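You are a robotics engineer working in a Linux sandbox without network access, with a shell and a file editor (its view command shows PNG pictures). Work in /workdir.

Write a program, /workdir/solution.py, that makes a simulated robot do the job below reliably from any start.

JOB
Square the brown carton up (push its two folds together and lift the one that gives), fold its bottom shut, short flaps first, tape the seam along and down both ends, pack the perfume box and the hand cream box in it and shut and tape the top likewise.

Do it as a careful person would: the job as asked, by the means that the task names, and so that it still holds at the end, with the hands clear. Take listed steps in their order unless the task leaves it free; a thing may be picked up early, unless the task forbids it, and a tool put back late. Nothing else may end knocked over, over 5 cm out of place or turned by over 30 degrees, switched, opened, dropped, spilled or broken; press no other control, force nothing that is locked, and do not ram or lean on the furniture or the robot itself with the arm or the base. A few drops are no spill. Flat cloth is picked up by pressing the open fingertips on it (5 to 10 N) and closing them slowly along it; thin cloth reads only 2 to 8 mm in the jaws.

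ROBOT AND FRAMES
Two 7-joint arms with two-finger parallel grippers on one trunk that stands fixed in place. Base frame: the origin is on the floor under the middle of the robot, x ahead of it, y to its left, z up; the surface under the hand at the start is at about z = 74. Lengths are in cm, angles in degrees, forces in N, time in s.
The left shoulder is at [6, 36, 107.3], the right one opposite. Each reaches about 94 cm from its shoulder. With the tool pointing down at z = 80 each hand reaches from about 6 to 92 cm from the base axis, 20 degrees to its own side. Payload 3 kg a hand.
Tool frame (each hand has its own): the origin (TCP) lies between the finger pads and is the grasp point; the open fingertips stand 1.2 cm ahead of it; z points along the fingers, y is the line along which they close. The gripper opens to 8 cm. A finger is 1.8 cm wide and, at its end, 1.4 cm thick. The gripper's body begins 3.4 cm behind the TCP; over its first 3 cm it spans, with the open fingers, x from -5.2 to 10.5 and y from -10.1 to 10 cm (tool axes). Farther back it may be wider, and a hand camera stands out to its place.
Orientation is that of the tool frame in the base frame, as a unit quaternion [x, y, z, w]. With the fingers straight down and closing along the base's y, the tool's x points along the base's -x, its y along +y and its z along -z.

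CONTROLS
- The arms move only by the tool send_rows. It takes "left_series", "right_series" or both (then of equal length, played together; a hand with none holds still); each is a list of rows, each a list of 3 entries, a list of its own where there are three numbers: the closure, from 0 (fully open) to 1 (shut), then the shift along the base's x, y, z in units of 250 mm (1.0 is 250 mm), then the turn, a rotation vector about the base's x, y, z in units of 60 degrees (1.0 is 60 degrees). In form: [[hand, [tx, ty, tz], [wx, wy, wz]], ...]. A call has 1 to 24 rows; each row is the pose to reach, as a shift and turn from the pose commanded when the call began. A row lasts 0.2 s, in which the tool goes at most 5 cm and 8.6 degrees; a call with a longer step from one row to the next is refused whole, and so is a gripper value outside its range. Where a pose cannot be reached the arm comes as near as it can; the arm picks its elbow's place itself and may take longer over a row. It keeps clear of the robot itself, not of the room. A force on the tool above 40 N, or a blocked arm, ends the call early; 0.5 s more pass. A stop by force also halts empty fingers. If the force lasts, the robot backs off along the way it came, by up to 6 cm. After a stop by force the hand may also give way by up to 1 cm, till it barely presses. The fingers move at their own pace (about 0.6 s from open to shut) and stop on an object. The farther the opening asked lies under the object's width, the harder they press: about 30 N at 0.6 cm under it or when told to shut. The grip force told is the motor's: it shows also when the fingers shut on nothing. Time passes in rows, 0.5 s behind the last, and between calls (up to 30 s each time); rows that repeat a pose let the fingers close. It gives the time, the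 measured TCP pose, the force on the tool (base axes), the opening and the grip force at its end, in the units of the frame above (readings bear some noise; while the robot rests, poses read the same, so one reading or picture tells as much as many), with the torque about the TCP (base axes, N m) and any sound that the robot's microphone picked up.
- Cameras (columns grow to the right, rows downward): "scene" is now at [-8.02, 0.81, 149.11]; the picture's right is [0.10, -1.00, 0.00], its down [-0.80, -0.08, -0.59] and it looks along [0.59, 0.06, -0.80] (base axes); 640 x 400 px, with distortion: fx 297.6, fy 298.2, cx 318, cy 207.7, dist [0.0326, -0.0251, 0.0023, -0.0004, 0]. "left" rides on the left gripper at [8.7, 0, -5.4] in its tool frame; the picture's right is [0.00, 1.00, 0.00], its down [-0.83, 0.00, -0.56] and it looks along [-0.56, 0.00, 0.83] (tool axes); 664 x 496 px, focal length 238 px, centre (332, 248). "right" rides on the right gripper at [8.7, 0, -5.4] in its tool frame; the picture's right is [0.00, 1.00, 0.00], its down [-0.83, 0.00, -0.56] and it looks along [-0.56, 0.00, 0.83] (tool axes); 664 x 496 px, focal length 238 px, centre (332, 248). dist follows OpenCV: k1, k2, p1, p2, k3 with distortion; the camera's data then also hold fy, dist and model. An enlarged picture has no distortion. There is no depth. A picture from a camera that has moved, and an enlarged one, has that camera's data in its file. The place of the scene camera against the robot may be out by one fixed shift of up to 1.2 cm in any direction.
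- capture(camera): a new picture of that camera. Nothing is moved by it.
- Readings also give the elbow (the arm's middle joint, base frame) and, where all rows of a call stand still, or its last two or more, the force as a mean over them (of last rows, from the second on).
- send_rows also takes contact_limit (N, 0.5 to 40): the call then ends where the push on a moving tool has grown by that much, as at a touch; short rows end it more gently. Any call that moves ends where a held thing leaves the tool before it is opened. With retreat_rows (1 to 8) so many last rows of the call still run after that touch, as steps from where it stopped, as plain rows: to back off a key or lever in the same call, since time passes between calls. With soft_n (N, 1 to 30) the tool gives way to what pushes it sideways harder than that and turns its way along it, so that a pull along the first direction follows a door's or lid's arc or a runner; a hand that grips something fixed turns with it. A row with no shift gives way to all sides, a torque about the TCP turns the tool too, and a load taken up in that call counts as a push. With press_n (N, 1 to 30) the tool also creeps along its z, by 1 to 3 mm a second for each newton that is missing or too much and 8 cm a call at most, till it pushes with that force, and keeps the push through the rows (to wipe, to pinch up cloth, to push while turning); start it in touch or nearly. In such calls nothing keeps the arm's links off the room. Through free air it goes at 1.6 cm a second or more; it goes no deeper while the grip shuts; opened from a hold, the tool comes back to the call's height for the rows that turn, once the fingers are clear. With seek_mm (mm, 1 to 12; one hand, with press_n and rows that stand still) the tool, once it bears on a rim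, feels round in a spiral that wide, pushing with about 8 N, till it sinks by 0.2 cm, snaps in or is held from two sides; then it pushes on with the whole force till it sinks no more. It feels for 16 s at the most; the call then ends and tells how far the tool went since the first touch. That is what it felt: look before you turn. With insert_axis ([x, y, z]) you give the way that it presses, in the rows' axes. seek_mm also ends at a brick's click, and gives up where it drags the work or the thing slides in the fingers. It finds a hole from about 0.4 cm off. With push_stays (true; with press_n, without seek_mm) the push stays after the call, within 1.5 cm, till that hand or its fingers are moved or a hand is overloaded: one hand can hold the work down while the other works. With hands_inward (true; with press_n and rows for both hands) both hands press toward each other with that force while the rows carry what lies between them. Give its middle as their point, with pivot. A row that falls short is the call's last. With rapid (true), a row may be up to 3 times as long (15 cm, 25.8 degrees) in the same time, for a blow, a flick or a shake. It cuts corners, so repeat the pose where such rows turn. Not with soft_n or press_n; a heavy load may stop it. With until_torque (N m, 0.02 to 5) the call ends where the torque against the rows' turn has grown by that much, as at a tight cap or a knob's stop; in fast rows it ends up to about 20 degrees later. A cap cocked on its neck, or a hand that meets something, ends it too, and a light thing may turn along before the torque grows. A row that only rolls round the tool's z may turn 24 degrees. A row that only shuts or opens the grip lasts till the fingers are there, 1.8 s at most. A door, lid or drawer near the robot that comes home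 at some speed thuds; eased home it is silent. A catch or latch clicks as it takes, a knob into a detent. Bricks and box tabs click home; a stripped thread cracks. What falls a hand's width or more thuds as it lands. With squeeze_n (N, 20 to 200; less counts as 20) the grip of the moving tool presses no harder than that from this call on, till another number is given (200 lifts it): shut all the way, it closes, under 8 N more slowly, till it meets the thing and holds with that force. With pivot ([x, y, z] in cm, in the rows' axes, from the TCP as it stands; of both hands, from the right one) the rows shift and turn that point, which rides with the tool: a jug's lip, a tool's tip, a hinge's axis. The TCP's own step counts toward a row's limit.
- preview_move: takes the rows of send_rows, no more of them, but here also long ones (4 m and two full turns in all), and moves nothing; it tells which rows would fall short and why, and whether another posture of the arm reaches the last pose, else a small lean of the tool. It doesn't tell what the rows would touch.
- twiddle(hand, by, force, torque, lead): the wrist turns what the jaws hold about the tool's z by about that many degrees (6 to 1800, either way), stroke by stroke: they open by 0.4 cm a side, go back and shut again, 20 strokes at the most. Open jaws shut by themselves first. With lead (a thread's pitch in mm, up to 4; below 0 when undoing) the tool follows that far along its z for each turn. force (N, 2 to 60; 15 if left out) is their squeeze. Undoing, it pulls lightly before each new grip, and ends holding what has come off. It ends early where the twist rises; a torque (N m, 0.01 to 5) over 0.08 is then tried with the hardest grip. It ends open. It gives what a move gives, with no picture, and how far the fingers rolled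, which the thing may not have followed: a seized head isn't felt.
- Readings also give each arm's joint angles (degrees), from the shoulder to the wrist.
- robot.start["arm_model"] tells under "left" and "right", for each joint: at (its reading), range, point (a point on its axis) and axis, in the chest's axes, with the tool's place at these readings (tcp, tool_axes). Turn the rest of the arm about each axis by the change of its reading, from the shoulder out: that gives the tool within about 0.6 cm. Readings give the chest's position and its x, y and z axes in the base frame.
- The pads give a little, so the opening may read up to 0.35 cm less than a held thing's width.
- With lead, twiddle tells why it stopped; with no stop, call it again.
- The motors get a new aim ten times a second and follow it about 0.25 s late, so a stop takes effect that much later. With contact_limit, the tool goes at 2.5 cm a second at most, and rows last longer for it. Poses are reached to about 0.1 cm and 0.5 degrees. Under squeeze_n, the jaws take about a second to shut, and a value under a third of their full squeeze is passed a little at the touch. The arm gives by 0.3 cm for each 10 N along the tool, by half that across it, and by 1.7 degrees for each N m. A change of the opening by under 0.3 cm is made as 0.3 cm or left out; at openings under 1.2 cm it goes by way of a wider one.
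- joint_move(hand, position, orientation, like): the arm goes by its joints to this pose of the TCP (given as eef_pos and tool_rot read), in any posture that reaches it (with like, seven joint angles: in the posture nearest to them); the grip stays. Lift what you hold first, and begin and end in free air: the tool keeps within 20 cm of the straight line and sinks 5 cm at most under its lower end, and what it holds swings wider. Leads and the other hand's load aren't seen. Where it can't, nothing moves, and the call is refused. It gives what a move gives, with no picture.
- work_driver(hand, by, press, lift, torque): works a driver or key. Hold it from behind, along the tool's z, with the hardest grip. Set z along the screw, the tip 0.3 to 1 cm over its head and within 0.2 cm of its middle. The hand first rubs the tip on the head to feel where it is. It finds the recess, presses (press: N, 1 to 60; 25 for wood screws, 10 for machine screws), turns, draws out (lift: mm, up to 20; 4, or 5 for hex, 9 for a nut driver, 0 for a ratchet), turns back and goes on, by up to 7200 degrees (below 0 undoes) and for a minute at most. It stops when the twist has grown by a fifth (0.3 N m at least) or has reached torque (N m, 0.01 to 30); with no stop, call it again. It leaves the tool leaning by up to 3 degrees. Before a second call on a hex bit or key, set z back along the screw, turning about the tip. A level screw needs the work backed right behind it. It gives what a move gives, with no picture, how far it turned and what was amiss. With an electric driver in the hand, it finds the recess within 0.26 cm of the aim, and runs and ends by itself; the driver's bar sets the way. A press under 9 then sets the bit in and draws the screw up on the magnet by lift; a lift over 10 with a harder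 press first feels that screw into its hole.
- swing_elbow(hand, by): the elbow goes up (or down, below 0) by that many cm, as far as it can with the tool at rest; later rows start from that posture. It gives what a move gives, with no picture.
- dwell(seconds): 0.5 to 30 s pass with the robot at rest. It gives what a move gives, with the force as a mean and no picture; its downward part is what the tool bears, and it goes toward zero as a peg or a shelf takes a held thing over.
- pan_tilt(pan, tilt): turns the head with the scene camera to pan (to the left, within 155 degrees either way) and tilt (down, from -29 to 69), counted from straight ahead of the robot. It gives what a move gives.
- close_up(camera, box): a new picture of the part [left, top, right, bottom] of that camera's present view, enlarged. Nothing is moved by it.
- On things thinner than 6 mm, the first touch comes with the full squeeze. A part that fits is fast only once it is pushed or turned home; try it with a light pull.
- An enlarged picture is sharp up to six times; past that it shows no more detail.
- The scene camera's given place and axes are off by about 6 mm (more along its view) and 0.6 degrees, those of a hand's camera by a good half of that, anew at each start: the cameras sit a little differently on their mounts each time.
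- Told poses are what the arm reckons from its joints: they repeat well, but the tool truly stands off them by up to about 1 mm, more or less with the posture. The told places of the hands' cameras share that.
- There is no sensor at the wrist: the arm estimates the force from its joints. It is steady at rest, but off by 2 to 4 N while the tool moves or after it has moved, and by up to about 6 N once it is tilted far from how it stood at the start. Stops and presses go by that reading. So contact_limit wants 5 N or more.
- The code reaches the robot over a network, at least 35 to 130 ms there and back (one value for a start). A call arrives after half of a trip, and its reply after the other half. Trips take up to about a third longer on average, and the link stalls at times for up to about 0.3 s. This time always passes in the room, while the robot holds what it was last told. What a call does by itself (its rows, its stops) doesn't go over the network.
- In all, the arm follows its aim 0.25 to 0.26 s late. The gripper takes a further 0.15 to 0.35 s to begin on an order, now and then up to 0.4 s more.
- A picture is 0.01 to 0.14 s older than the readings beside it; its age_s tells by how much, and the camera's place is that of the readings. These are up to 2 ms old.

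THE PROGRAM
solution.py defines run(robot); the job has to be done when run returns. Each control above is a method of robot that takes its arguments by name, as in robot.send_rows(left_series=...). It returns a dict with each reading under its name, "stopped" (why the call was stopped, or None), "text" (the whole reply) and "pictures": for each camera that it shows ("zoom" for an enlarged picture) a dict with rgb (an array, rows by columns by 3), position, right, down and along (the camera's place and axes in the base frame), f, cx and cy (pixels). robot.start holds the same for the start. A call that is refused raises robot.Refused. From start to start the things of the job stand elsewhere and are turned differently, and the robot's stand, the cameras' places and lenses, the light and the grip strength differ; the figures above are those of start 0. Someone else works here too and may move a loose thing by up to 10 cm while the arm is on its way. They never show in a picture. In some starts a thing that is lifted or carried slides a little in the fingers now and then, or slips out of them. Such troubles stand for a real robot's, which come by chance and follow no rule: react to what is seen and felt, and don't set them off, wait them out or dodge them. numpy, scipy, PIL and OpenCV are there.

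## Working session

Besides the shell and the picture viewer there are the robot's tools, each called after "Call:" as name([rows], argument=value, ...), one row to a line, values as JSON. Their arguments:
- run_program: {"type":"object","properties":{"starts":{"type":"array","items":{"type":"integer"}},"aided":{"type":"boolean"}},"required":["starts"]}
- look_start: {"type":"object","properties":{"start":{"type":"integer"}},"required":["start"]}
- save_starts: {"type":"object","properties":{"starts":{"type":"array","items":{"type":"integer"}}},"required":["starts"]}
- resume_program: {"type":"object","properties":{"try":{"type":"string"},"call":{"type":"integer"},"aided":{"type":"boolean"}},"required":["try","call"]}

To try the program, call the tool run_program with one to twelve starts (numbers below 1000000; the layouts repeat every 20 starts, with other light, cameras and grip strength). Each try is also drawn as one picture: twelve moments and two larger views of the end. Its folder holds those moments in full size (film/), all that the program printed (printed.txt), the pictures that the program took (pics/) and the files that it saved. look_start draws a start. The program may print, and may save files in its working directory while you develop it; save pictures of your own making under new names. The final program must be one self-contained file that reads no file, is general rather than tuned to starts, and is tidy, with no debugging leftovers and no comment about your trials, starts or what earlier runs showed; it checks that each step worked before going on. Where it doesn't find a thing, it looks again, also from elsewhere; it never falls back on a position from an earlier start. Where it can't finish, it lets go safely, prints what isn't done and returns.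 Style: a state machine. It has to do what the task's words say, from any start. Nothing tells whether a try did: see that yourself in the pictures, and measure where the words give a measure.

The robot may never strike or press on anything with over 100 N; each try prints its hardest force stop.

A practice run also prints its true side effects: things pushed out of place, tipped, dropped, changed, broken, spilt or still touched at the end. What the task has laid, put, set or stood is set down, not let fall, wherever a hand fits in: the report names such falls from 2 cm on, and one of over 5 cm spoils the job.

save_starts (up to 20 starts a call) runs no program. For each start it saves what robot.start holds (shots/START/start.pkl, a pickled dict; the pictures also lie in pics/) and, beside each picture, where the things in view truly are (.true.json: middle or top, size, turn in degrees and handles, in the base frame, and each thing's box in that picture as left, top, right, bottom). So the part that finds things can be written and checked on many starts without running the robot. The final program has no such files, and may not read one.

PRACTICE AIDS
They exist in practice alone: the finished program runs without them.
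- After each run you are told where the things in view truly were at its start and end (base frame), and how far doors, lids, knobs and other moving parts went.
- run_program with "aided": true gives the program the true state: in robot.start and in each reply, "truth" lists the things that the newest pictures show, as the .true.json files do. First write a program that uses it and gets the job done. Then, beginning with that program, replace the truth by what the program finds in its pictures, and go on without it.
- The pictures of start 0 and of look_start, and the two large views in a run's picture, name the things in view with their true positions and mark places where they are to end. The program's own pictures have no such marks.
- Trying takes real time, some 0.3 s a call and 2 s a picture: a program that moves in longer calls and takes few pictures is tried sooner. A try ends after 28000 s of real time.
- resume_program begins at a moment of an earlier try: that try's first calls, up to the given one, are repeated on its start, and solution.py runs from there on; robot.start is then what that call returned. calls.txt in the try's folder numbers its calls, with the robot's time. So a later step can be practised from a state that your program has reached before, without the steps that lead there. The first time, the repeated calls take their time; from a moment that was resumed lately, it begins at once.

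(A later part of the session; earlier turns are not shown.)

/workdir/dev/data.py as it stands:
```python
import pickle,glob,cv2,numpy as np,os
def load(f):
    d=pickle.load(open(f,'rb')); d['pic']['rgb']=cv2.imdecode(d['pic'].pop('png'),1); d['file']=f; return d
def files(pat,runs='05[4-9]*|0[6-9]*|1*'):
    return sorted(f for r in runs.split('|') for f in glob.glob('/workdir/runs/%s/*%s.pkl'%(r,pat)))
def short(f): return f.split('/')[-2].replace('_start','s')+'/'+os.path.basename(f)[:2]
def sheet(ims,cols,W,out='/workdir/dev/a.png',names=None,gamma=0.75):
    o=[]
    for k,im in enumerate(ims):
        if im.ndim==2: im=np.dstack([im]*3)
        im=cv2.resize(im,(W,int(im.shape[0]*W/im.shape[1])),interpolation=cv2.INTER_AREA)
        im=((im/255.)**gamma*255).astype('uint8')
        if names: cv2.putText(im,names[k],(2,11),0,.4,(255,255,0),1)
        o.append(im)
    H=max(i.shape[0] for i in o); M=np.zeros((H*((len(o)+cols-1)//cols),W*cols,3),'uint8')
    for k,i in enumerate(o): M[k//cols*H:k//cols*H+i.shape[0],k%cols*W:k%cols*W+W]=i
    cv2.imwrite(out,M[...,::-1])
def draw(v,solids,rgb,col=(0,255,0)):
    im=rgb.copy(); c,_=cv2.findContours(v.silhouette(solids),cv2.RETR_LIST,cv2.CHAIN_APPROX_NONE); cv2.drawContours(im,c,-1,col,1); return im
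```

View /workdir/dev/a.png

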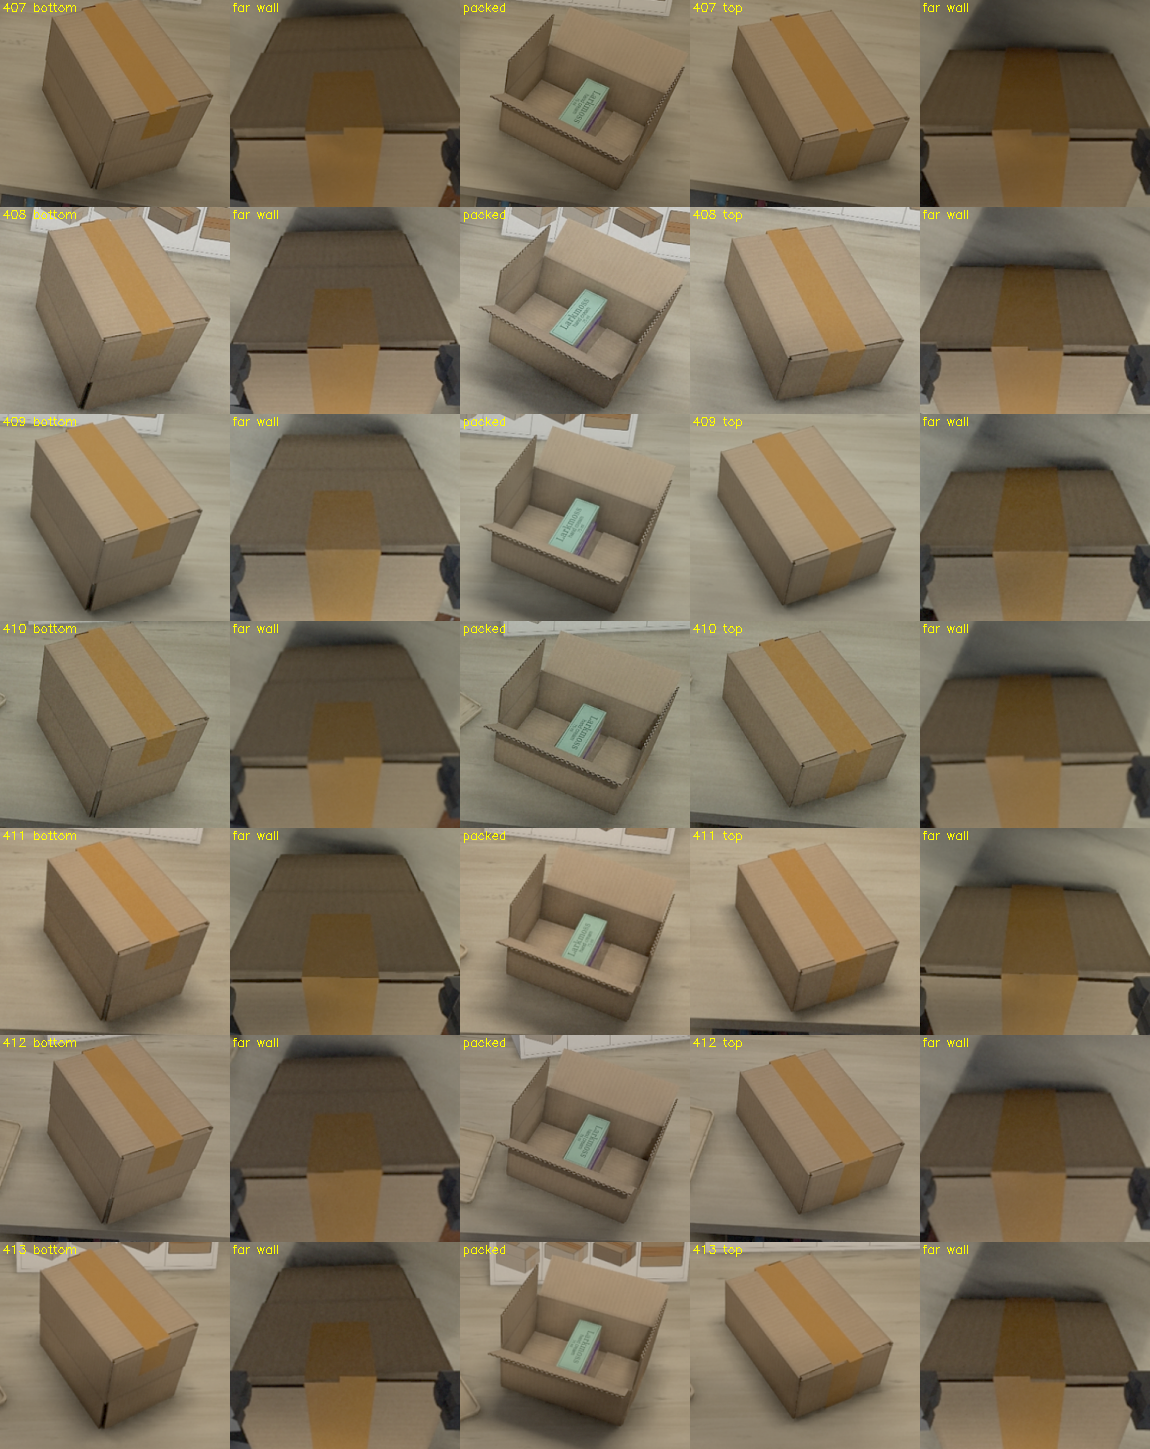

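Call:
run_program(starts=[414,415,416,417,418,419], aided=false)

```text
start 414: the program ran to its end; ended at 716 s after 327 calls; force stops 0; side effects: none; picture: runs/129_start414/film.png
truly, at the start (base frame, cm): brown carton middle [52.1, -13.4, 74.2], turned -84.0 degrees; perfume box middle [64.6, 18.6, 76.4], turned 124.0 degrees; brown carton inside top [48.0, -13.9, 81.8], turned -84.0 degrees; hand cream box middle [55.0, 11.4, 76.2], turned 129.0 degrees; brown carton back top flap middle [62.4, -27.4, 75.1], turned to 0.0 degrees (shut 90.0, open 0.0); wooden tray middle [59.8, 15.0, 74.6], turned -143.0 degrees; brown carton back wall middle [53.8, -28.3, 75.1], turned to 178.0 degrees (shut 90.0, open 0.0); brown carton back bottom flap middle [45.3, -29.3, 75.1], turned to 0.0 degrees (shut 90.0, open 0.0); brown carton front top flap middle [60.7, -12.5, 74.2], turned to 0.0 degrees (shut 90.0, open 0.0); red tape gun middle [52.8, -47.2, 76.9], turned 16.0 degrees; brown carton left top flap middle [59.9, -9.0, 74.8], turned to 0.0 degrees (shut 90.0, open 0.0); brown carton left wall middle [51.7, -10.0, 74.8], turned to 2.0 degrees (shut 90.0, open 0.0); carton leaflet middle [90.8, -23.7, 87.3], turned -85.0 degrees; brown carton front bottom flap middle [43.6, -14.4, 74.2], turned to 0.0 degrees (shut 90.0, open 0.0); brown carton left bottom flap middle [43.6, -10.9, 74.8], turned to 0.0 degrees (shut 90.0, open 0.0)
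truly, at the end (base frame, cm): brown carton middle [51.9, -7.2, 79.0], turned 25.0 degrees; red tape gun middle [53.6, -47.1, 76.9], turned 16.0 degrees; brown carton left top flap middle [48.6, -17.3, 83.1], turned to 94.6 degrees (shut 90.0, open 0.0); brown carton back top flap middle [57.0, -17.6, 83.8], turned to 90.4 degrees (shut 90.0, open 0.0); brown carton left wall middle [45.1, -18.9, 79.0], turned to 89.3 degrees (shut 90.0, open 0.0); wooden tray middle [59.8, 15.0, 74.6], turned -143.0 degrees; brown carton back wall middle [58.6, -21.1, 79.0], turned to 90.7 degrees (shut 90.0, open 0.0); brown carton front top flap middle [53.6, -10.7, 83.8], turned to 90.5 degrees (shut 90.0, open 0.0)
truly, parts that move: brown carton back top flap turns from 90 (shut) to 0 (open) degrees: 0 at the start, -93.8 to 90.5 on the way, 90.4 at the end; brown carton back wall turns from 90 (shut) to 0 (open) degrees: 178 at the start, 46 to 178 on the way, 90.7 at the end; brown carton back bottom flap turns from 90 (shut) to 0 (open) degrees: 0 at the start, 0 to 90.5 on the way, 90 at the end; brown carton front top flap turns from 90 (shut) to 0 (open) degrees: 0 at the start, -94.1 to 90.6 on the way, 90.5 at the end; brown carton left top flap turns from 90 (shut) to 0 (open) degrees: 0 at the start, -0.1 to 157.8 on the way, 94.6 at the end; brown carton left wall turns from 90 (shut) to 0 (open) degrees: 2 at the start, 2 to 134 on the way, 89.3 at the end; brown carton front bottom flap turns from 90 (shut) to 0 (open) degrees: 0 at the start, 0 to 90.5 on the way, 90 at the end; brown carton left bottom flap turns from 90 (shut) to 0 (open) degrees: 0 at the start, 0 to 154 on the way, 89.7 at the end
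The carton is packed and taped.

start 415: the program ran to its end; ended at 807 s after 367 calls; force stops 0; side effects: none; picture: runs/129_start415/film.png
truly, at the start (base frame, cm): brown carton middle [49.0, 0.0, 74.2], turned 3.0 degrees; perfume box middle [65.0, 24.9, 76.4], turned 89.0 degrees; brown carton inside top [49.2, -4.2, 81.8], turned 3.0 degrees; hand cream box middle [53.0, 24.7, 76.2], turned 93.0 degrees; wooden tray middle [59.0, 24.8, 74.6], turned -179.0 degrees; brown carton front top flap middle [48.6, 8.7, 74.2], turned to 0.0 degrees (shut 90.0, open 0.0); brown carton left top flap middle [45.1, 8.1, 74.8], turned to 0.0 degrees (shut 90.0, open 0.0); brown carton back bottom flap middle [64.4, -7.9, 75.1], turned to 0.0 degrees (shut 90.0, open 0.0); brown carton front bottom flap middle [49.4, -8.6, 74.2], turned to 0.0 degrees (shut 90.0, open 0.0); brown carton left bottom flap middle [45.9, -8.4, 74.8], turned to 0.0 degrees (shut 90.0, open 0.0); brown carton back top flap middle [63.6, 9.4, 75.1], turned to 0.0 degrees (shut 90.0, open 0.0); carton leaflet middle [85.7, -20.1, 87.3], turned -97.0 degrees; brown carton back wall middle [64.0, 0.7, 75.1], turned to 178.0 degrees (shut 90.0, open 0.0); brown carton left wall middle [45.5, -0.1, 74.8], turned to 2.0 degrees (shut 90.0, open 0.0); red tape gun middle [44.9, -42.4, 76.9], turned -11.0 degrees
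truly, at the end (base frame, cm): brown carton middle [52.9, -1.9, 79.0], turned 26.0 degrees; red tape gun middle [47.3, -43.3, 76.9], turned -11.0 degrees; wooden tray middle [59.0, 24.8, 74.6], turned -179.0 degrees; brown carton left top flap middle [49.4, -12.2, 83.2], turned to 92.8 degrees (shut 90.0, open 0.0); brown carton front top flap middle [54.5, -5.3, 83.8], turned to 90.4 degrees (shut 90.0, open 0.0); brown carton back top flap middle [57.5, -12.5, 83.8], turned to 90.4 degrees (shut 90.0, open 0.0); brown carton left wall middle [45.9, -13.8, 79.0], turned to 91.4 degrees (shut 90.0, open 0.0); brown carton back wall middle [59.2, -15.9, 79.0], turned to 88.6 degrees (shut 90.0, open 0.0); brown carton right top flap middle [62.6, -5.6, 83.3], turned to 92.4 degrees (shut 90.0, open 0.0)
truly, parts that move: brown carton front top flap turns from 90 (shut) to 0 (open) degrees: 0 at the start, -94.4 to 90.4 on the way, 90.4 at the end; brown carton left top flap turns from 90 (shut) to 0 (open) degrees: 0 at the start, 0 to 154.9 on the way, 92.8 at the end; brown carton back bottom flap turns from 90 (shut) to 0 (open) degrees: 0 at the start, 0 to 90.5 on the way, 90 at the end; brown carton front bottom flap turns from 90 (shut) to 0 (open) degrees: 0 at the start, 0 to 90.5 on the way, 90 at the end; brown carton left bottom flap turns from 90 (shut) to 0 (open) degrees: 0 at the start, 0 to 156.3 on the way, 90.7 at the end; brown carton back top flap turns from 90 (shut) to 0 (open) degrees: 0 at the start, -94.2 to 90.4 on the way, 90.4 at the end; brown carton back wall turns from 90 (shut) to 0 (open) degrees: 178 at the start, 45 to 178 on the way, 88.6 at the end; brown carton left wall turns from 90 (shut) to 0 (open) degrees: 2 at the start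, 2 to 135 on the way, 91.4 at the end
tape: stopped in row 23 (right hand): the arm was blocked (hand on something outside); the commanded pose is now the measured one
The carton is packed and taped.

start 416: the program ran to its end; ended at 756 s after 334 calls; force stops 0; side effects: none; picture: runs/129_start416/film.png
truly, at the start (base frame, cm): brown carton middle [52.7, -12.6, 74.2], turned -44.0 degrees; perfume box middle [49.8, 27.6, 76.4], turned -162.0 degrees; brown carton inside top [49.8, -15.6, 81.8], turned -44.0 degrees; hand cream box middle [54.0, 16.4, 76.2], turned -157.0 degrees; brown carton back bottom flap middle [57.5, -29.2, 75.1], turned to 0.0 degrees (shut 90.0, open 0.0); wooden tray middle [51.9, 22.0, 74.6], turned -69.0 degrees; brown carton front bottom flap middle [46.7, -18.8, 74.2], turned to 0.0 degrees (shut 90.0, open 0.0); brown carton back wall middle [63.5, -23.0, 75.1], turned to 178.0 degrees (shut 90.0, open 0.0); brown carton left bottom flap middle [44.5, -16.1, 74.8], turned to 0.0 degrees (shut 90.0, open 0.0); brown carton left wall middle [50.2, -10.1, 74.8], turned to 2.0 degrees (shut 90.0, open 0.0); brown carton back top flap middle [69.5, -16.7, 75.1], turned to 0.0 degrees (shut 90.0, open 0.0); brown carton front top flap middle [58.7, -6.3, 74.2], turned to 0.0 degrees (shut 90.0, open 0.0); red tape gun middle [55.6, -51.2, 76.9], turned -7.0 degrees; brown carton left top flap middle [55.9, -4.2, 74.8], turned to 0.0 degrees (shut 90.0, open 0.0)
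truly, at the end (base frame, cm): brown carton middle [52.8, -5.8, 79.0], turned 25.0 degrees; wooden tray middle [51.9, 22.0, 74.6], turned -69.0 degrees; red tape gun middle [55.9, -51.4, 76.9], turned -6.0 degrees; brown carton left top flap middle [49.5, -15.6, 83.2], turned to 92.5 degrees (shut 90.0, open 0.0); brown carton back top flap middle [58.1, -16.1, 83.8], turned to 90.4 degrees (shut 90.0, open 0.0); brown carton left wall middle [46.1, -17.4, 79.0], turned to 87.7 degrees (shut 90.0, open 0.0); brown carton back wall middle [59.7, -19.5, 79.0], turned to 92.3 degrees (shut 90.0, open 0.0); brown carton front top flap middle [54.4, -9.3, 83.8], turned to 90.4 degrees (shut 90.0, open 0.0)
truly, parts that move: brown carton back bottom flap turns from 90 (shut) to 0 (open) degrees: 0 at the start, -1.5 to 90.4 on the way, 90 at the end; brown carton front bottom flap turns from 90 (shut) to 0 (open) degrees: 0 at the start, -1.5 to 90.4 on the way, 90 at the end; brown carton back wall turns from 90 (shut) to 0 (open) degrees: 178 at the start, 45.1 to 178 on the way, 92.3 at the end; brown carton left bottom flap turns from 90 (shut) to 0 (open) degrees: 0 at the start, 0 to 156.5 on the way, 90.8 at the end; brown carton left wall turns from 90 (shut) to 0 (open) degrees: 2 at the start, 2 to 134.9 on the way, 87.7 at the end; brown carton back top flap turns from 90 (shut) to 0 (open) degrees: 0 at the start, -94.8 to 90.4 on the way, 90.4 at the end; brown carton front top flap turns from 90 (shut) to 0 (open) degrees: 0 at the start, -94.1 to 90.4 on the way, 90.4 at the end; brown carton left top flap turns from 90 (shut) to 0 (open) degrees: 0 at the start, 0 to 154.5 on the way, 92.5 at the end
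The carton is packed and taped.

start 417: the program ran to its end; ended at 695 s after 321 calls; force stops 0; side effects: none; picture: runs/129_start417/film.png
truly, at the start (base frame, cm): brown carton middle [54.5, -4.9, 74.2], turned -72.0 degrees; perfume box middle [55.3, 22.3, 76.4], turned -49.0 degrees; brown carton inside top [50.5, -6.2, 81.8], turned -72.0 degrees; hand cream box middle [64.0, 30.5, 76.2], turned -44.0 degrees; brown carton back wall middle [59.0, -19.2, 75.1], turned to 178.0 degrees (shut 90.0, open 0.0); brown carton back top flap middle [67.3, -16.6, 75.1], turned to 0.0 degrees (shut 90.0, open 0.0); brown carton back bottom flap middle [50.8, -21.8, 75.1], turned to 0.0 degrees (shut 90.0, open 0.0); wooden tray middle [59.7, 26.4, 74.6], turned 43.0 degrees; brown carton front top flap middle [62.7, -2.3, 74.2], turned to 0.0 degrees (shut 90.0, open 0.0); brown carton left wall middle [53.4, -1.6, 74.8], turned to 2.0 degrees (shut 90.0, open 0.0); brown carton left top flap middle [61.3, 0.9, 74.8], turned to 0.0 degrees (shut 90.0, open 0.0); brown carton front bottom flap middle [46.3, -7.5, 74.2], turned to 0.0 degrees (shut 90.0, open 0.0); brown carton left bottom flap middle [45.6, -4.1, 74.8], turned to 0.0 degrees (shut 90.0, open 0.0); carton leaflet middle [90.8, -17.3, 87.3], turned -95.0 degrees; red tape gun middle [49.5, -48.6, 76.9], turned -5.0 degrees
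truly, at the end (base frame, cm): brown carton middle [52.6, -4.9, 79.0], turned 26.0 degrees; red tape gun middle [49.6, -49.0, 76.9], turned -5.0 degrees; wooden tray middle [59.7, 26.4, 74.6], turned 43.0 degrees; brown carton left top flap middle [49.2, -15.3, 83.2], turned to 93.2 degrees (shut 90.0, open 0.0); brown carton back top flap middle [57.2, -15.5, 83.8], turned to 90.4 degrees (shut 90.0, open 0.0); brown carton left wall middle [45.7, -16.9, 79.0], turned to 92.0 degrees (shut 90.0, open 0.0); brown carton back wall middle [58.8, -19.0, 79.0], turned to 88.0 degrees (shut 90.0, open 0.0); brown carton front top flap middle [54.3, -8.4, 83.8], turned to 90.4 degrees (shut 90.0, open 0.0)
truly, parts that move: brown carton back wall turns from 90 (shut) to 0 (open) degrees: 178 at the start, 45 to 178 on the way, 88 at the end; brown carton back top flap turns from 90 (shut) to 0 (open) degrees: 0 at the start, -94.3 to 90.4 on the way, 90.4 at the end; brown carton back bottom flap turns from 90 (shut) to 0 (open) degrees: 0 at the start, 0 to 90.4 on the way, 90 at the end; brown carton front top flap turns from 90 (shut) to 0 (open) degrees: 0 at the start, -94.1 to 90.4 on the way, 90.4 at the end; brown carton left wall turns from 90 (shut) to 0 (open) degrees: 2 at the start, 2 to 135 on the way, 92 at the end; brown carton left top flap turns from 90 (shut) to 0 (open) degrees: 0 at the start, 0 to 155.7 on the way, 93.2 at the end; brown carton front bottom flap turns from 90 (shut) to 0 (open) degrees: 0 at the start, 0 to 90.4 on the way, 90 at the end; brown carton left bottom flap turns from 90 (shut) to 0 (open) degrees: 0 at the start, 0 to 155.7 on the way, 90.3 at the end
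The carton is packed and taped.

start 418: the program ran to its end; ended at 700 s after 334 calls; force stops 0; side effects: none; picture: runs/129_start418/film.png
truly, at the start (base frame, cm): perfume box middle [52.4, 25.9, 76.4], turned -126.0 degrees; brown carton inside top [40.0, -15.6, 81.8], turned -107.0 degrees; hand cream box middle [62.4, 19.3, 76.2], turned -121.0 degrees; brown carton back top flap middle [47.9, -33.7, 75.1], turned to 0.0 degrees (shut 90.0, open 0.0); wooden tray middle [57.4, 22.6, 74.6], turned -34.0 degrees; brown carton front top flap middle [52.3, -19.4, 74.2], turned to 0.0 degrees (shut 90.0, open 0.0); brown carton back wall middle [39.6, -31.1, 75.1], turned to 178.0 degrees (shut 90.0, open 0.0); brown carton left top flap middle [53.0, -15.9, 74.8], turned to 0.0 degrees (shut 90.0, open 0.0); carton leaflet middle [85.5, -28.8, 87.3], turned -88.0 degrees; red tape gun middle [45.5, -54.6, 76.9], turned -17.0 degrees; brown carton left wall middle [45.1, -13.4, 74.8], turned to 2.0 degrees (shut 90.0, open 0.0); brown carton back bottom flap middle [31.4, -28.6, 75.1], turned to 0.0 degrees (shut 90.0, open 0.0); brown carton front bottom flap middle [35.8, -14.2, 74.2], turned to 0.0 degrees (shut 90.0, open 0.0); brown carton left bottom flap middle [37.2, -11.0, 74.8], turned to 0.0 degrees (shut 90.0, open 0.0)
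truly, at the end (base frame, cm): brown carton middle [52.5, -6.1, 79.0], turned 25.0 degrees; red tape gun middle [46.2, -54.6, 76.9], turned -17.0 degrees; wooden tray middle [57.4, 22.6, 74.6], turned -34.0 degrees; brown carton left top flap middle [49.1, -16.1, 83.1], turned to 94.6 degrees (shut 90.0, open 0.0); brown carton back top flap middle [57.5, -16.5, 83.8], turned to 90.5 degrees (shut 90.0, open 0.0); brown carton left wall middle [45.7, -17.7, 79.0], turned to 89.4 degrees (shut 90.0, open 0.0); brown carton back wall middle [59.1, -19.9, 79.0], turned to 90.6 degrees (shut 90.0, open 0.0); brown carton front top flap middle [54.1, -9.5, 83.8], turned to 90.6 degrees (shut 90.0, open 0.0)
truly, parts that move: brown carton back top flap turns from 90 (shut) to 0 (open) degrees: 0 at the start, -93.1 to 90.5 on the way, 90.5 at the end; brown carton front top flap turns from 90 (shut) to 0 (open) degrees: 0 at the start, -93.2 to 90.6 on the way, 90.6 at the end; brown carton back wall turns from 90 (shut) to 0 (open) degrees: 178 at the start, 45 to 178 on the way, 90.6 at the end; brown carton left top flap turns from 90 (shut) to 0 (open) degrees: 0 at the start, 0 to 157.9 on the way, 94.6 at the end; brown carton left wall turns from 90 (shut) to 0 (open) degrees: 2 at the start, 2 to 135 on the way, 89.4 at the end; brown carton back bottom flap turns from 90 (shut) to 0 (open) degrees: 0 at the start, 0 to 90.5 on the way, 90 at the end; brown carton front bottom flap turns from 90 (shut) to 0 (open) degrees: 0 at the start, 0 to 90.5 on the way, 90 at the end; brown carton left bottom flap turns from 90 (shut) to 0 (open) degrees: 0 at the start, 0 to 155.7 on the way, 90.3 at the end
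The carton is packed and taped.

start 419: the program ran to its end; ended at 716 s after 321 calls; force stops 0; side effects: none; picture: runs/129_start419/film.png
truly, at the start (base frame, cm): brown carton middle [52.6, -14.4, 74.2], turned -71.0 degrees; perfume box middle [53.4, 26.1, 76.4], turned -136.0 degrees; brown carton inside top [48.6, -15.8, 81.8], turned -71.0 degrees; hand cream box middle [62.2, 17.9, 76.2], turned -131.0 degrees; wooden tray middle [57.8, 22.0, 74.6], turned -43.0 degrees; brown carton back wall middle [57.5, -28.6, 75.1], turned to 178.0 degrees (shut 90.0, open 0.0); brown carton back bottom flap middle [49.4, -31.4, 75.1], turned to 0.0 degrees (shut 90.0, open 0.0); brown carton back top flap middle [65.7, -25.8, 75.1], turned to 0.0 degrees (shut 90.0, open 0.0); brown carton left wall middle [51.5, -11.1, 74.8], turned to 2.0 degrees (shut 90.0, open 0.0); brown carton front bottom flap middle [44.5, -17.3, 74.2], turned to 0.0 degrees (shut 90.0, open 0.0); brown carton left bottom flap middle [43.7, -13.8, 74.8], turned to 0.0 degrees (shut 90.0, open 0.0); brown carton front top flap middle [60.8, -11.6, 74.2], turned to 0.0 degrees (shut 90.0, open 0.0); brown carton left top flap middle [59.3, -8.4, 74.8], turned to 0.0 degrees (shut 90.0, open 0.0); red tape gun middle [50.8, -52.8, 76.9], turned -13.0 degrees; carton leaflet middle [90.4, -28.8, 87.3], turned -109.0 degrees
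truly, at the end (base frame, cm): brown carton middle [52.6, -6.1, 79.0], turned 26.0 degrees; red tape gun middle [51.1, -52.9, 76.9], turned -13.0 degrees; wooden tray middle [57.8, 22.0, 74.6], turned -43.0 degrees; brown carton left top flap middle [49.1, -16.4, 83.2], turned to 93.0 degrees (shut 90.0, open 0.0); brown carton back top flap middle [57.1, -16.7, 83.8], turned to 90.3 degrees (shut 90.0, open 0.0); brown carton left wall middle [45.6, -18.0, 79.0], turned to 91.7 degrees (shut 90.0, open 0.0); brown carton back wall middle [58.8, -20.2, 79.0], turned to 88.3 degrees (shut 90.0, open 0.0); brown carton front top flap middle [54.2, -9.6, 83.8], turned to 90.4 degrees (shut 90.0, open 0.0)
truly, parts that move: brown carton back wall turns from 90 (shut) to 0 (open) degrees: 178 at the start, 45 to 178 on the way, 88.3 at the end; brown carton back bottom flap turns from 90 (shut) to 0 (open) degrees: 0 at the start, 0 to 90.4 on the way, 90 at the end; brown carton back top flap turns from 90 (shut) to 0 (open) degrees: 0 at the start, -94.3 to 90.4 on the way, 90.3 at the end; brown carton left wall turns from 90 (shut) to 0 (open) degrees: 2 at the start, 2 to 135 on the way, 91.7 at the end; brown carton front bottom flap turns from 90 (shut) to 0 (open) degrees: 0 at the start, 0 to 90.5 on the way, 90 at the end; brown carton left bottom flap turns from 90 (shut) to 0 (open) degrees: 0 at the start, 0 to 156.3 on the way, 90.7 at the end; brown carton front top flap turns from 90 (shut) to 0 (open) degrees: 0 at the start, -93.4 to 90.4 on the way, 90.4 at the end; brown carton left top flap turns from 90 (shut) to 0 (open) degrees: 0 at the start, 0 to 155.3 on the way, 93 at the end
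The carton is packed and taped.
```

```bash
cd /workdir && python3 dev/proof.py '129_*'; cat runs/129_start415/printed.txt; grep -n -i "blocked\|stopped" runs/129_start415/calls.txt | head; ls runs/129_start415; head -5 runs/129_start415/calls.txt | cut -c1-300
```

```text
414 ['179_right.png', '370_right.png'] 274_zoom.png
415 ['231_right.png', '414_right.png'] 324_zoom.png
416 ['191_right.png', '379_right.png'] 285_zoom.png
417 ['179_right.png', '365_right.png'] 274_zoom.png
418 ['194_right.png', '379_right.png'] 287_zoom.png
419 ['179_right.png', '365_right.png'] 273_zoom.png
tape: stopped in row 23 (right hand): the arm was blocked (hand on something outside); the commanded pose is now the measured one
The carton is packed and taped.
calls.txt
film
film.png
pics
printed.txt
solution.py
1 1.4 s send_rows
2 2.7 s joint_move
3 4.5 s joint_move
4 4.6 s close_up
5 4.7 s capture
```

View /workdir/dev/a.png

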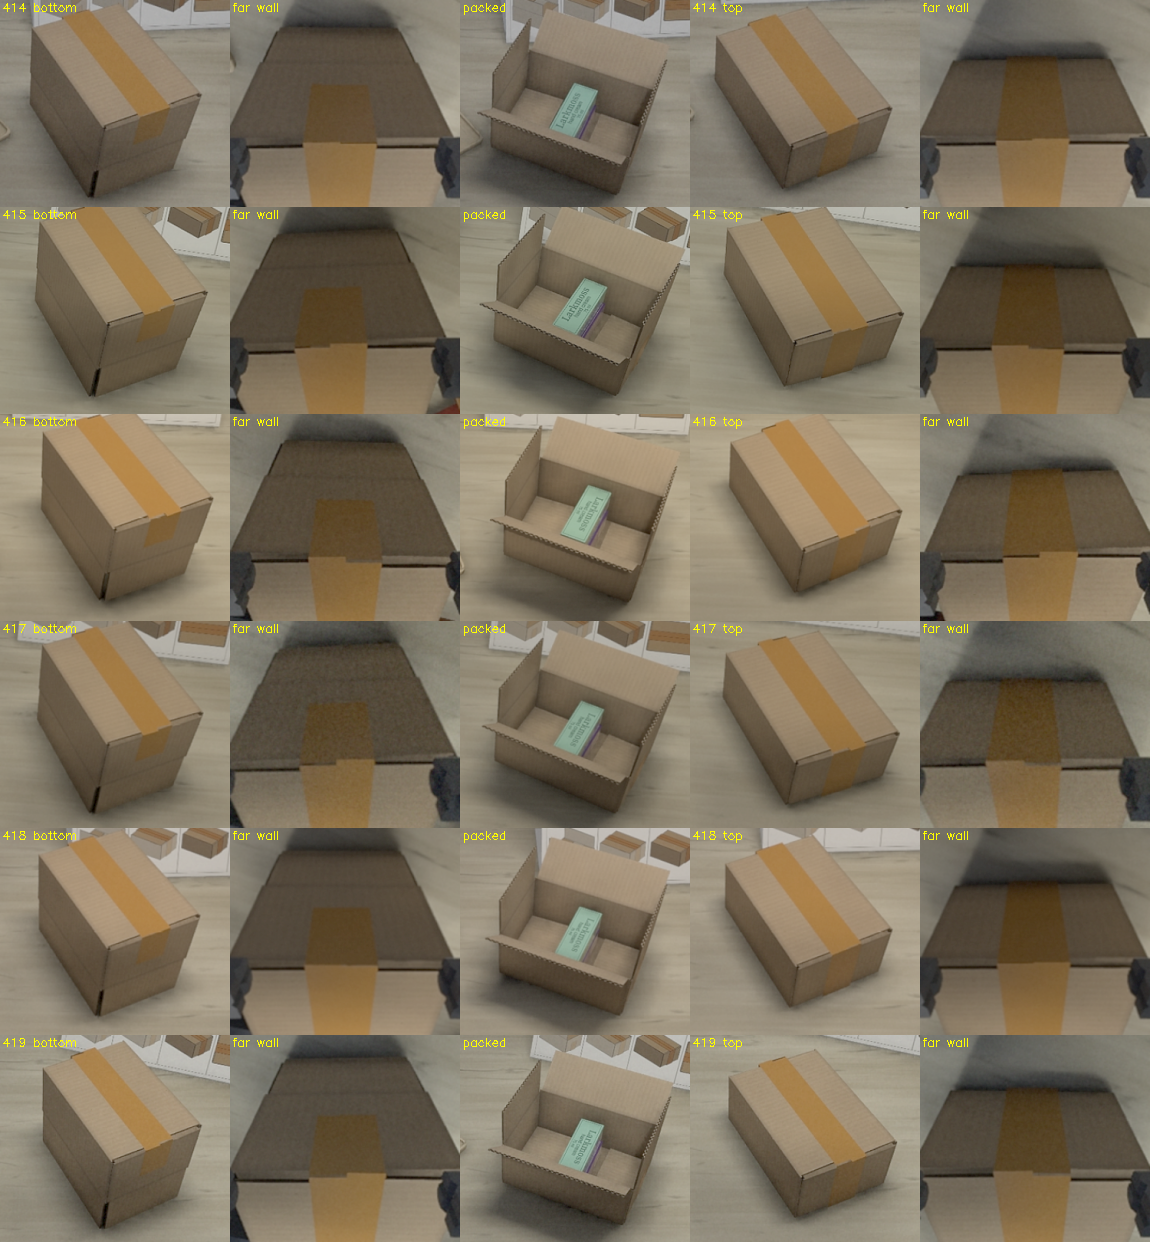

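View /workdir/runs/129_start415/film.png

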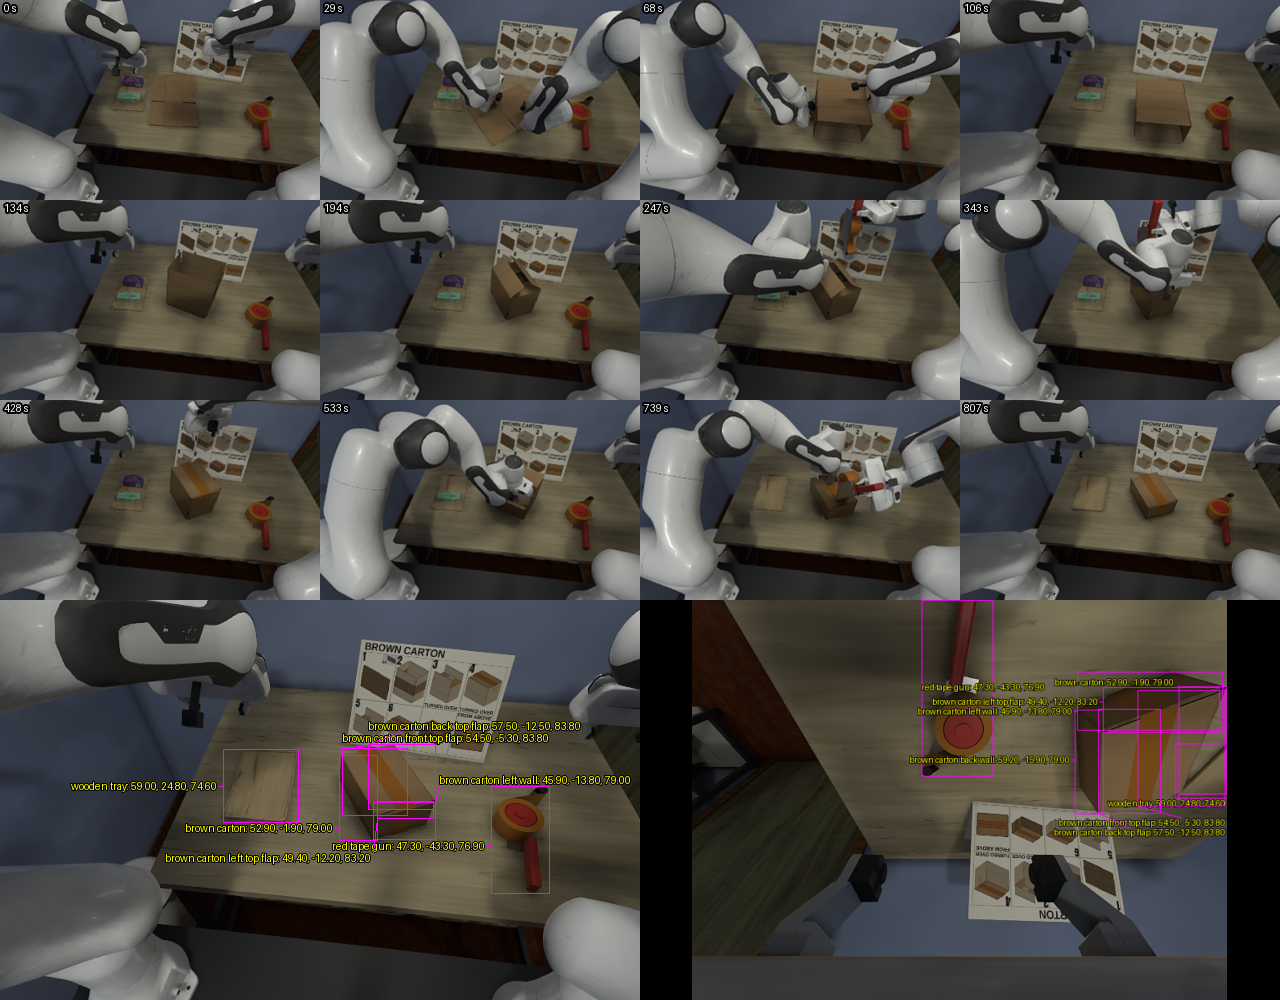

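```bash
cd /workdir && grep -n "def \|^class " solution.py | sed -n 1,200p | cut -c1-110 | tr '\n' ';' | cut -c1-6000; echo; awk '{print $1,$2,$4}' runs/129_start415/calls.txt | tr '\n' ';' | cut -c1-8000
```

```text
56:class Trouble(Exception):;60:class Jolt(Trouble):;66:def heading(yaw):;70:def yaw_of(vector):;74:def wrap(angle, period=360.0):;78:def turn(axis, angle):;82:def rotation_vector(R):;86:def tool(camera_yaw, lean_yaw=0.0, lean=0.0):;92:class Pose(namedtuple('Pose', 'p R')):;93:    def by(self, shift):;96:    def up(self, height):;99:    def at_height(self, z):;103:class Spot(namedtuple('Spot', 'x y yaw')):;107:    def along(self):;111:    def across(self):;114:    def at(self, along=0.0, across=0.0, z=TABLE):;117:    def moved(self, along=0.0, across=0.0, yaw=0.0):;120:    def toward(self, other, share):;123:    def facing(self, yaw, period=180.0):;127:    def distance(self, other):;130:    def near(self, other, distance, angle):;136:def in_reach(hand, pose):;143:class Leg:;148:    def __init__(self, hand, start, end):;155:    def rows_needed(self, step):;159:    def pose(self, share):;164:class Arms:;173:    def __init__(self, robot):;180:    def pose(self, hand):;184:    def opening(self, hand):;187:    def holds(self, hand):;190:    def sync(self, *hands):;194:    def call(self, control, **arguments):;202:    def heard(self, sound):;207:    def play(self, paths, step=4.5, hold=0, jolts=0, **options):;232:    def send(self, rows, options):;254:    def move(self, hand, poses, brace=False, **options):;262:    def both(self, pose_of, ways, **options):;266:    def grip(self, hand, closure, **options):;270:    def touch(self, hand, direction, reach, step=0.06):;275:    def ease(self, hand, poses):;280:    def park(self, *hands):;294:    def swing(self, hand, pose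, joints):;304:class Screen(np.ndarray):;308:def block(xs, ys, zs):;312:def flat_model():;316:def tube_model(angle):;323:def flap_points(outward, angle, radii, sideways, middle):;330:def carton_model(stance, short, long):;346:def cylinder(centre, radius, half_height):;351:def gun_model(roll=0):;363:def box_model(name, floor=TRAY_FLOOR - TABLE):;368:def placed(model, spot):;387:class View:;390:    def __init__(self, picture, tint=(0.0, 0.0), shift=0.0):;398:    def mask(self, colour):;403:    def only_on(self, table, carton):;409:    def pixels(self, points):;414:    def sample(self, image, points):;423:    def share(self, colour, points):;426:    def silhouette(self, solids):;436:def climb(merit, start, steps, levels):;451:class Match:;454:    def __init__(self, views, colour):;460:    def merit(self, solids):;464:    def faults(self, solids):;477:    def accepts(self, solids, slack):;482:    def fit(self, model, guesses):;484:        def merit(values):;497:def commonest_tint(view):;505:def patches(view, colour, height=0.0, within=True, gap=1):;514:def table_top(view):;528:def leaflet_foot(view, top, edge):;541:def slot_contrast(view, flat):;555:def drag_pose(hand, middle, line_yaw, height):;564:def fold_pose(hand, flat, place, lean):;570:def fold_slide(angle):;575:def fold_place(flat, angle):;581:def opening_pose(hand, flat, angle, bite):;589:class Tumble(namedtuple('Tumble', 'half near far half_height side height roll dip')):;598:    def pose(self, hand, start, end, share, gap, lift):;616:def flap_pose(hinge, outward, angle, radius, gap, R, edges, face=1):;625:def short_flap_pose(hand, spot, middle, angle, gap=0.0, radius=None):;634:def long_flap_pose(hand, spot, middle, angle, gap=0.0, radius=None, face=1):;647:def holding_pose(spot, along, z, lean):;654:def sliding_pose(spot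, point, camera, lean):;660:def gun_grip_pose(gun):;664:def tipped_gun_pose(place, yaw, pitch):;668:def gun_raising(gun):;679:def gun_lowering(gun, slide):;689:def gun_flipping(gun):;694:    def pose(along, height, lean):;701:def gun_axes(spot, angle):;707:def roller_pose(spot, along, z, angle):;713:def roller_place(pose):;717:def box_pose(name, box, floor=TRAY_FLOOR - TABLE):;724:def hand_points():;736:def points_of(poses):;740:def gripping_points(name, box):;746:def forearm_points(hand, pose):;754:def outline(spot, half_along, half_across):;760:def furnish(leaflet, goods, gun):;774:class Room(namedtuple('Room', 'edge things')):;777:    def round_carton(self, carton, stage, *without):;784:    def clearance(self, points):;796:    def roomiest(self, points, wish, xs, ys, enough=2.5, pull=0.05):;802:    def station(self):;814:    def squaring_points(self, flat):;820:    def squaring_spot(self, station):;828:    def drag_path(self, start, goal):;841:    def route(self, model, start, goal):;863:    def stroke(self, route, point):;868:        def follow(hand, swivel, lean, nearer):;892:class Eyes:;895:    def __init__(self, robot):;901:    def take(self, camera, points=None):;917:    def lookouts(self, carton):;930:    def survey(self):;945:    def best(self, views, colour, models, guesses, slack=1.0):;953:    def on_table(self, spot):;956:    def search(self, name, colour, models, yaws, carton=()):;958:        def guesses(views, model):;970:    def near(self, views, colour, model, guess):;975:    def flat(self):;982:    def from_hands(self, hands, name, model, guess):;989:    def calibrate(self, true, seen, doubt):;994:    def gun(self, carton=()):;999:    def box(self, name, carton=()):;1003:    def carton(self, expected):;1013:def gun_slide(view, pose):;1024:def wall_angle(views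, tube):;1031:    def merit(values):;1037:def short_flap_angles(view, spot, middle):;1041:        def contrast(angle):;1051:def by_far_edge(view, spot, top):;1060:def seam_points(spot, top):;1064:def tail_points(spot, top, end):;1071:class Roller:;1083:    def __init__(self, arms, carton, top):;1088:    def pose(self, along, height, angle):;1092:    def roll(self, *ways, step=0.5):;1095:    def lag(self):;1099:    def go_behind(self):;1101:        def beside(along, across):;1105:    def feel(self, level, reach, step):;1112:    def check_grip(self):;1118:    def climb_far_wall(self):;1129:    def start_seam(self):;1136:    def finish_seam(self):;1139:    def descend_near_wall(self):;1150:    def cut(self):;1166:    def go_aside(self):;1170:    def withdraw(self):;1182:class Job:;1194:    

1 1.4 send_rows;2 2.7 joint_move;3 4.5 joint_move;4 4.6 close_up;5 4.7 capture;6 4.8 capture;7 5.0 close_up;8 5.1 capture;9 5.2 capture;10 5.7 close_up;11 5.8 close_up;12 5.9 capture;13 6.0 capture;14 6.5 close_up;15 6.6 close_up;16 6.7 capture;17 6.8 capture;18 12.1 close_up;19 12.2 capture;20 12.3 capture;21 12.7 close_up;22 18.5 send_rows;23 18.6 capture;24 18.7 capture;25 21.0 send_rows;26 23.2 send_rows;27 28.6 send_rows;28 30.0 send_rows;29 31.2 send_rows;30 31.3 capture;31 31.4 capture;32 34.4 send_rows;33 34.4 capture;34 34.5 capture;35 37.0 send_rows;36 39.2 send_rows;37 42.4 send_rows;38 44.2 send_rows;39 44.3 capture;40 44.4 capture;41 51.1 send_rows;42 53.0 send_rows;43 53.0 capture;44 53.1 capture;45 54.4 send_rows;46 56.2 send_rows;47 58.8 send_rows;48 62.2 send_rows;49 67.7 send_rows;50 68.9 send_rows;51 70.3 send_rows;52 72.3 send_rows;53 77.7 send_rows;54 92.3 dwell;55 96.3 send_rows;56 97.9 send_rows;57 102.5 joint_move;58 106.2 joint_move;59 106.3 close_up;60 106.4 capture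;61 106.5 capture;62 112.0 send_rows;63 114.4 send_rows;64 119.6 send_rows;65 121.2 send_rows;66 122.8 send_rows;67 124.8 send_rows;68 126.9 send_rows;69 130.2 joint_move;70 133.9 joint_move;71 134.0 close_up;72 134.1 capture;73 134.2 capture;74 137.7 send_rows;75 143.9 send_rows;76 146.8 send_rows;77 153.3 dwell;78 156.9 send_rows;79 159.3 send_rows;80 161.2 joint_move;81 162.9 joint_move;82 163.0 close_up;83 163.1 capture;84 163.2 capture;85 167.3 send_rows;86 171.3 send_rows;87 173.3 send_rows;88 176.7 send_rows;89 182.1 send_rows;90 182.9 send_rows;91 184.7 send_rows;92 187.1 send_rows;93 188.3 send_rows;94 191.7 joint_move;95 194.0 joint_move;96 194.1 close_up;97 194.2 capture;98 194.3 capture;99 194.9 close_up;100 195.1 capture;101 195.2 capture;102 201.8 send_rows;103 201.8 capture;104 206.5 send_rows;105 209.3 send_rows;106 214.3 send_rows;107 217.9 send_rows;108 220.7 send_rows;109 223.1 send_rows;110 225.5 send_rows;111 227.5 send_rows;112 232.9 send_rows;113 238.2 send_rows;114 239.6 send_rows;115 241.6 send_rows;116 247.0 send_rows;117 248.2 send_rows;118 248.3 capture;119 251.9 send_rows;120 260.7 send_rows;121 264.1 send_rows;122 265.2 send_rows;123 268.3 send_rows;124 269.4 send_rows;125 271.1 send_rows;126 272.6 joint_move;127 273.7 joint_move;128 274.7 send_rows;129 275.5 joint_move;130 276.3 joint_move;131 276.4 close_up;132 276.5 capture;133 276.6 capture;134 277.2 close_up;135 277.3 capture;136 277.4 capture;137 282.2 close_up;138 282.3 capture;139 282.4 capture;140 289.1 send_rows;141 289.2 capture;142 293.9 send_rows;143 296.7 send_rows;144 301.5 send_rows;145 305.1 send_rows;146 308.5 send_rows;147 310.9 send_rows;148 313.3 send_rows;149 315.3 send_rows;150 320.8 send_rows;151 326.0 send_rows;152 330.2 send_rows;153 331.8 send_rows;154 333.8 send_rows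;155 338.4 send_rows;156 343.5 send_rows;157 345.0 send_rows;158 348.0 send_rows;159 350.8 send_rows;160 356.1 send_rows;161 357.6 send_rows;162 360.5 send_rows;163 362.5 send_rows;164 364.9 send_rows;165 370.4 send_rows;166 373.2 send_rows;167 375.0 send_rows;168 376.2 send_rows;169 377.4 send_rows;170 378.6 send_rows;171 381.6 send_rows;172 384.4 send_rows;173 386.4 send_rows;174 388.2 send_rows;175 389.6 send_rows;176 391.3 send_rows;177 391.4 capture;178 393.4 send_rows;179 402.2 send_rows;180 405.9 send_rows;181 407.1 send_rows;182 409.7 send_rows;183 410.7 send_rows;184 413.5 send_rows;185 413.6 capture;186 415.4 send_rows;187 416.9 joint_move;188 418.0 joint_move;189 418.1 close_up;190 418.2 capture;191 418.3 capture;192 424.2 send_rows;193 426.0 send_rows;194 426.1 capture;195 427.9 send_rows;196 432.5 joint_move;197 436.7 send_rows;198 439.1 send_rows;199 443.9 send_rows;200 445.5 send_rows;201 447.1 send_rows;202 448.3 send_rows;203 449.8 send_rows;204 452.9 joint_move;205 456.5 joint_move;206 456.6 close_up;207 456.7 capture;208 456.8 capture;209 460.9 send_rows;210 463.3 send_rows;211 468.1 send_rows;212 469.7 send_rows;213 471.4 send_rows;214 472.6 send_rows;215 474.2 send_rows;216 477.0 joint_move;217 479.3 joint_move;218 479.4 close_up;219 479.6 capture;220 479.6 capture;221 482.9 send_rows;222 486.1 send_rows;223 488.1 send_rows;224 491.6 send_rows;225 492.9 send_rows;226 494.3 send_rows;227 499.3 send_rows;228 501.4 send_rows;229 503.8 send_rows;230 507.1 joint_move;231 510.8 joint_move;232 510.9 close_up;233 511.0 capture;234 511.1 capture;235 511.8 close_up;236 511.9 capture;237 512.0 capture;238 512.4 close_up;239 515.0 joint_move;240 516.4 send_rows;241 516.5 capture;242 521.1 send_rows;243 524.3 send_rows;244 525.5 send_rows;245 530.1 send_rows;246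 533.3 send_rows;247 538.8 send_rows;248 540.2 send_rows;249 542.6 send_rows;250 545.2 send_rows;251 546.0 send_rows;252 546.2 capture;253 548.7 send_rows;254 554.1 joint_move;255 555.0 joint_move;256 555.0 close_up;257 555.1 capture;258 555.3 capture;259 555.6 close_up;260 555.8 capture;261 555.9 capture;262 556.3 close_up;263 558.6 joint_move;264 560.0 send_rows;265 560.1 capture;266 564.8 send_rows;267 568.0 send_rows;268 569.2 send_rows;269 573.8 send_rows;270 576.6 send_rows;271 582.4 send_rows;272 583.9 send_rows;273 586.3 send_rows;274 588.7 send_rows;275 589.5 send_rows;276 589.6 capture;277 591.2 send_rows;278 595.9 joint_move;279 596.7 joint_move;280 596.8 close_up;281 596.9 capture;282 597.0 capture;283 599.9 send_rows;284 606.1 send_rows;285 608.9 send_rows;286 615.5 dwell;287 618.4 send_rows;288 621.2 send_rows;289 623.2 joint_move;290 624.9 joint_move;291 625.0 close_up;292 625.1 capture;293 625.2 capture;294 629.3 send_rows;295 633.1 send_rows;296 635.1 send_rows;297 638.5 send_rows;298 643.9 send_rows;299 644.7 send_rows;300 647.1 send_rows;301 649.6 send_rows;302 650.8 send_rows;303 654.5 joint_move;304 656.6 joint_move;305 656.7 close_up;306 656.8 capture;307 656.9 capture;308 658.0 close_up;309 658.1 capture;310 658.2 capture;311 665.7 send_rows;312 665.8 capture;313 670.5 send_rows;314 673.1 send_rows;315 678.0 send_rows;316 681.7 send_rows;317 684.7 send_rows;318 687.1 send_rows;319 689.5 send_rows;320 691.5 send_rows;321 696.9 send_rows;322 702.1 send_rows;323 703.3 send_rows;324 705.0 send_rows;325 707.0 send_rows;326 711.6 send_rows;327 717.0 send_rows;328 718.2 send_rows;329 719.9 send_rows;330 722.9 send_rows;331 725.0 send_rows;332 730.4 send_rows;333 731.8 send_rows;334 734.8 send_rows;335 736.8 send_rows;336 739.2 send_rows;337 744.6 send_rows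;338 747.4 send_rows;339 749.2 send_rows;340 750.4 send_rows;341 751.6 send_rows;342 752.8 send_rows;343 755.8 send_rows;344 758.6 send_rows;345 760.6 send_rows;346 762.4 send_rows;347 763.8 send_rows;348 765.4 send_rows;349 765.5 capture;350 767.6 send_rows;351 776.3 send_rows;352 780.3 send_rows;353 782.9 send_rows;354 783.9 send_rows;355 786.7 send_rows;356 786.8 capture;357 788.8 send_rows;358 790.4 joint_move;359 791.5 joint_move;360 791.6 close_up;361 791.7 capture;362 791.8 capture;363 797.7 send_rows;364 799.9 send_rows;365 800.0 capture;366 802.8 send_rows;367 807.4 joint_move;
```

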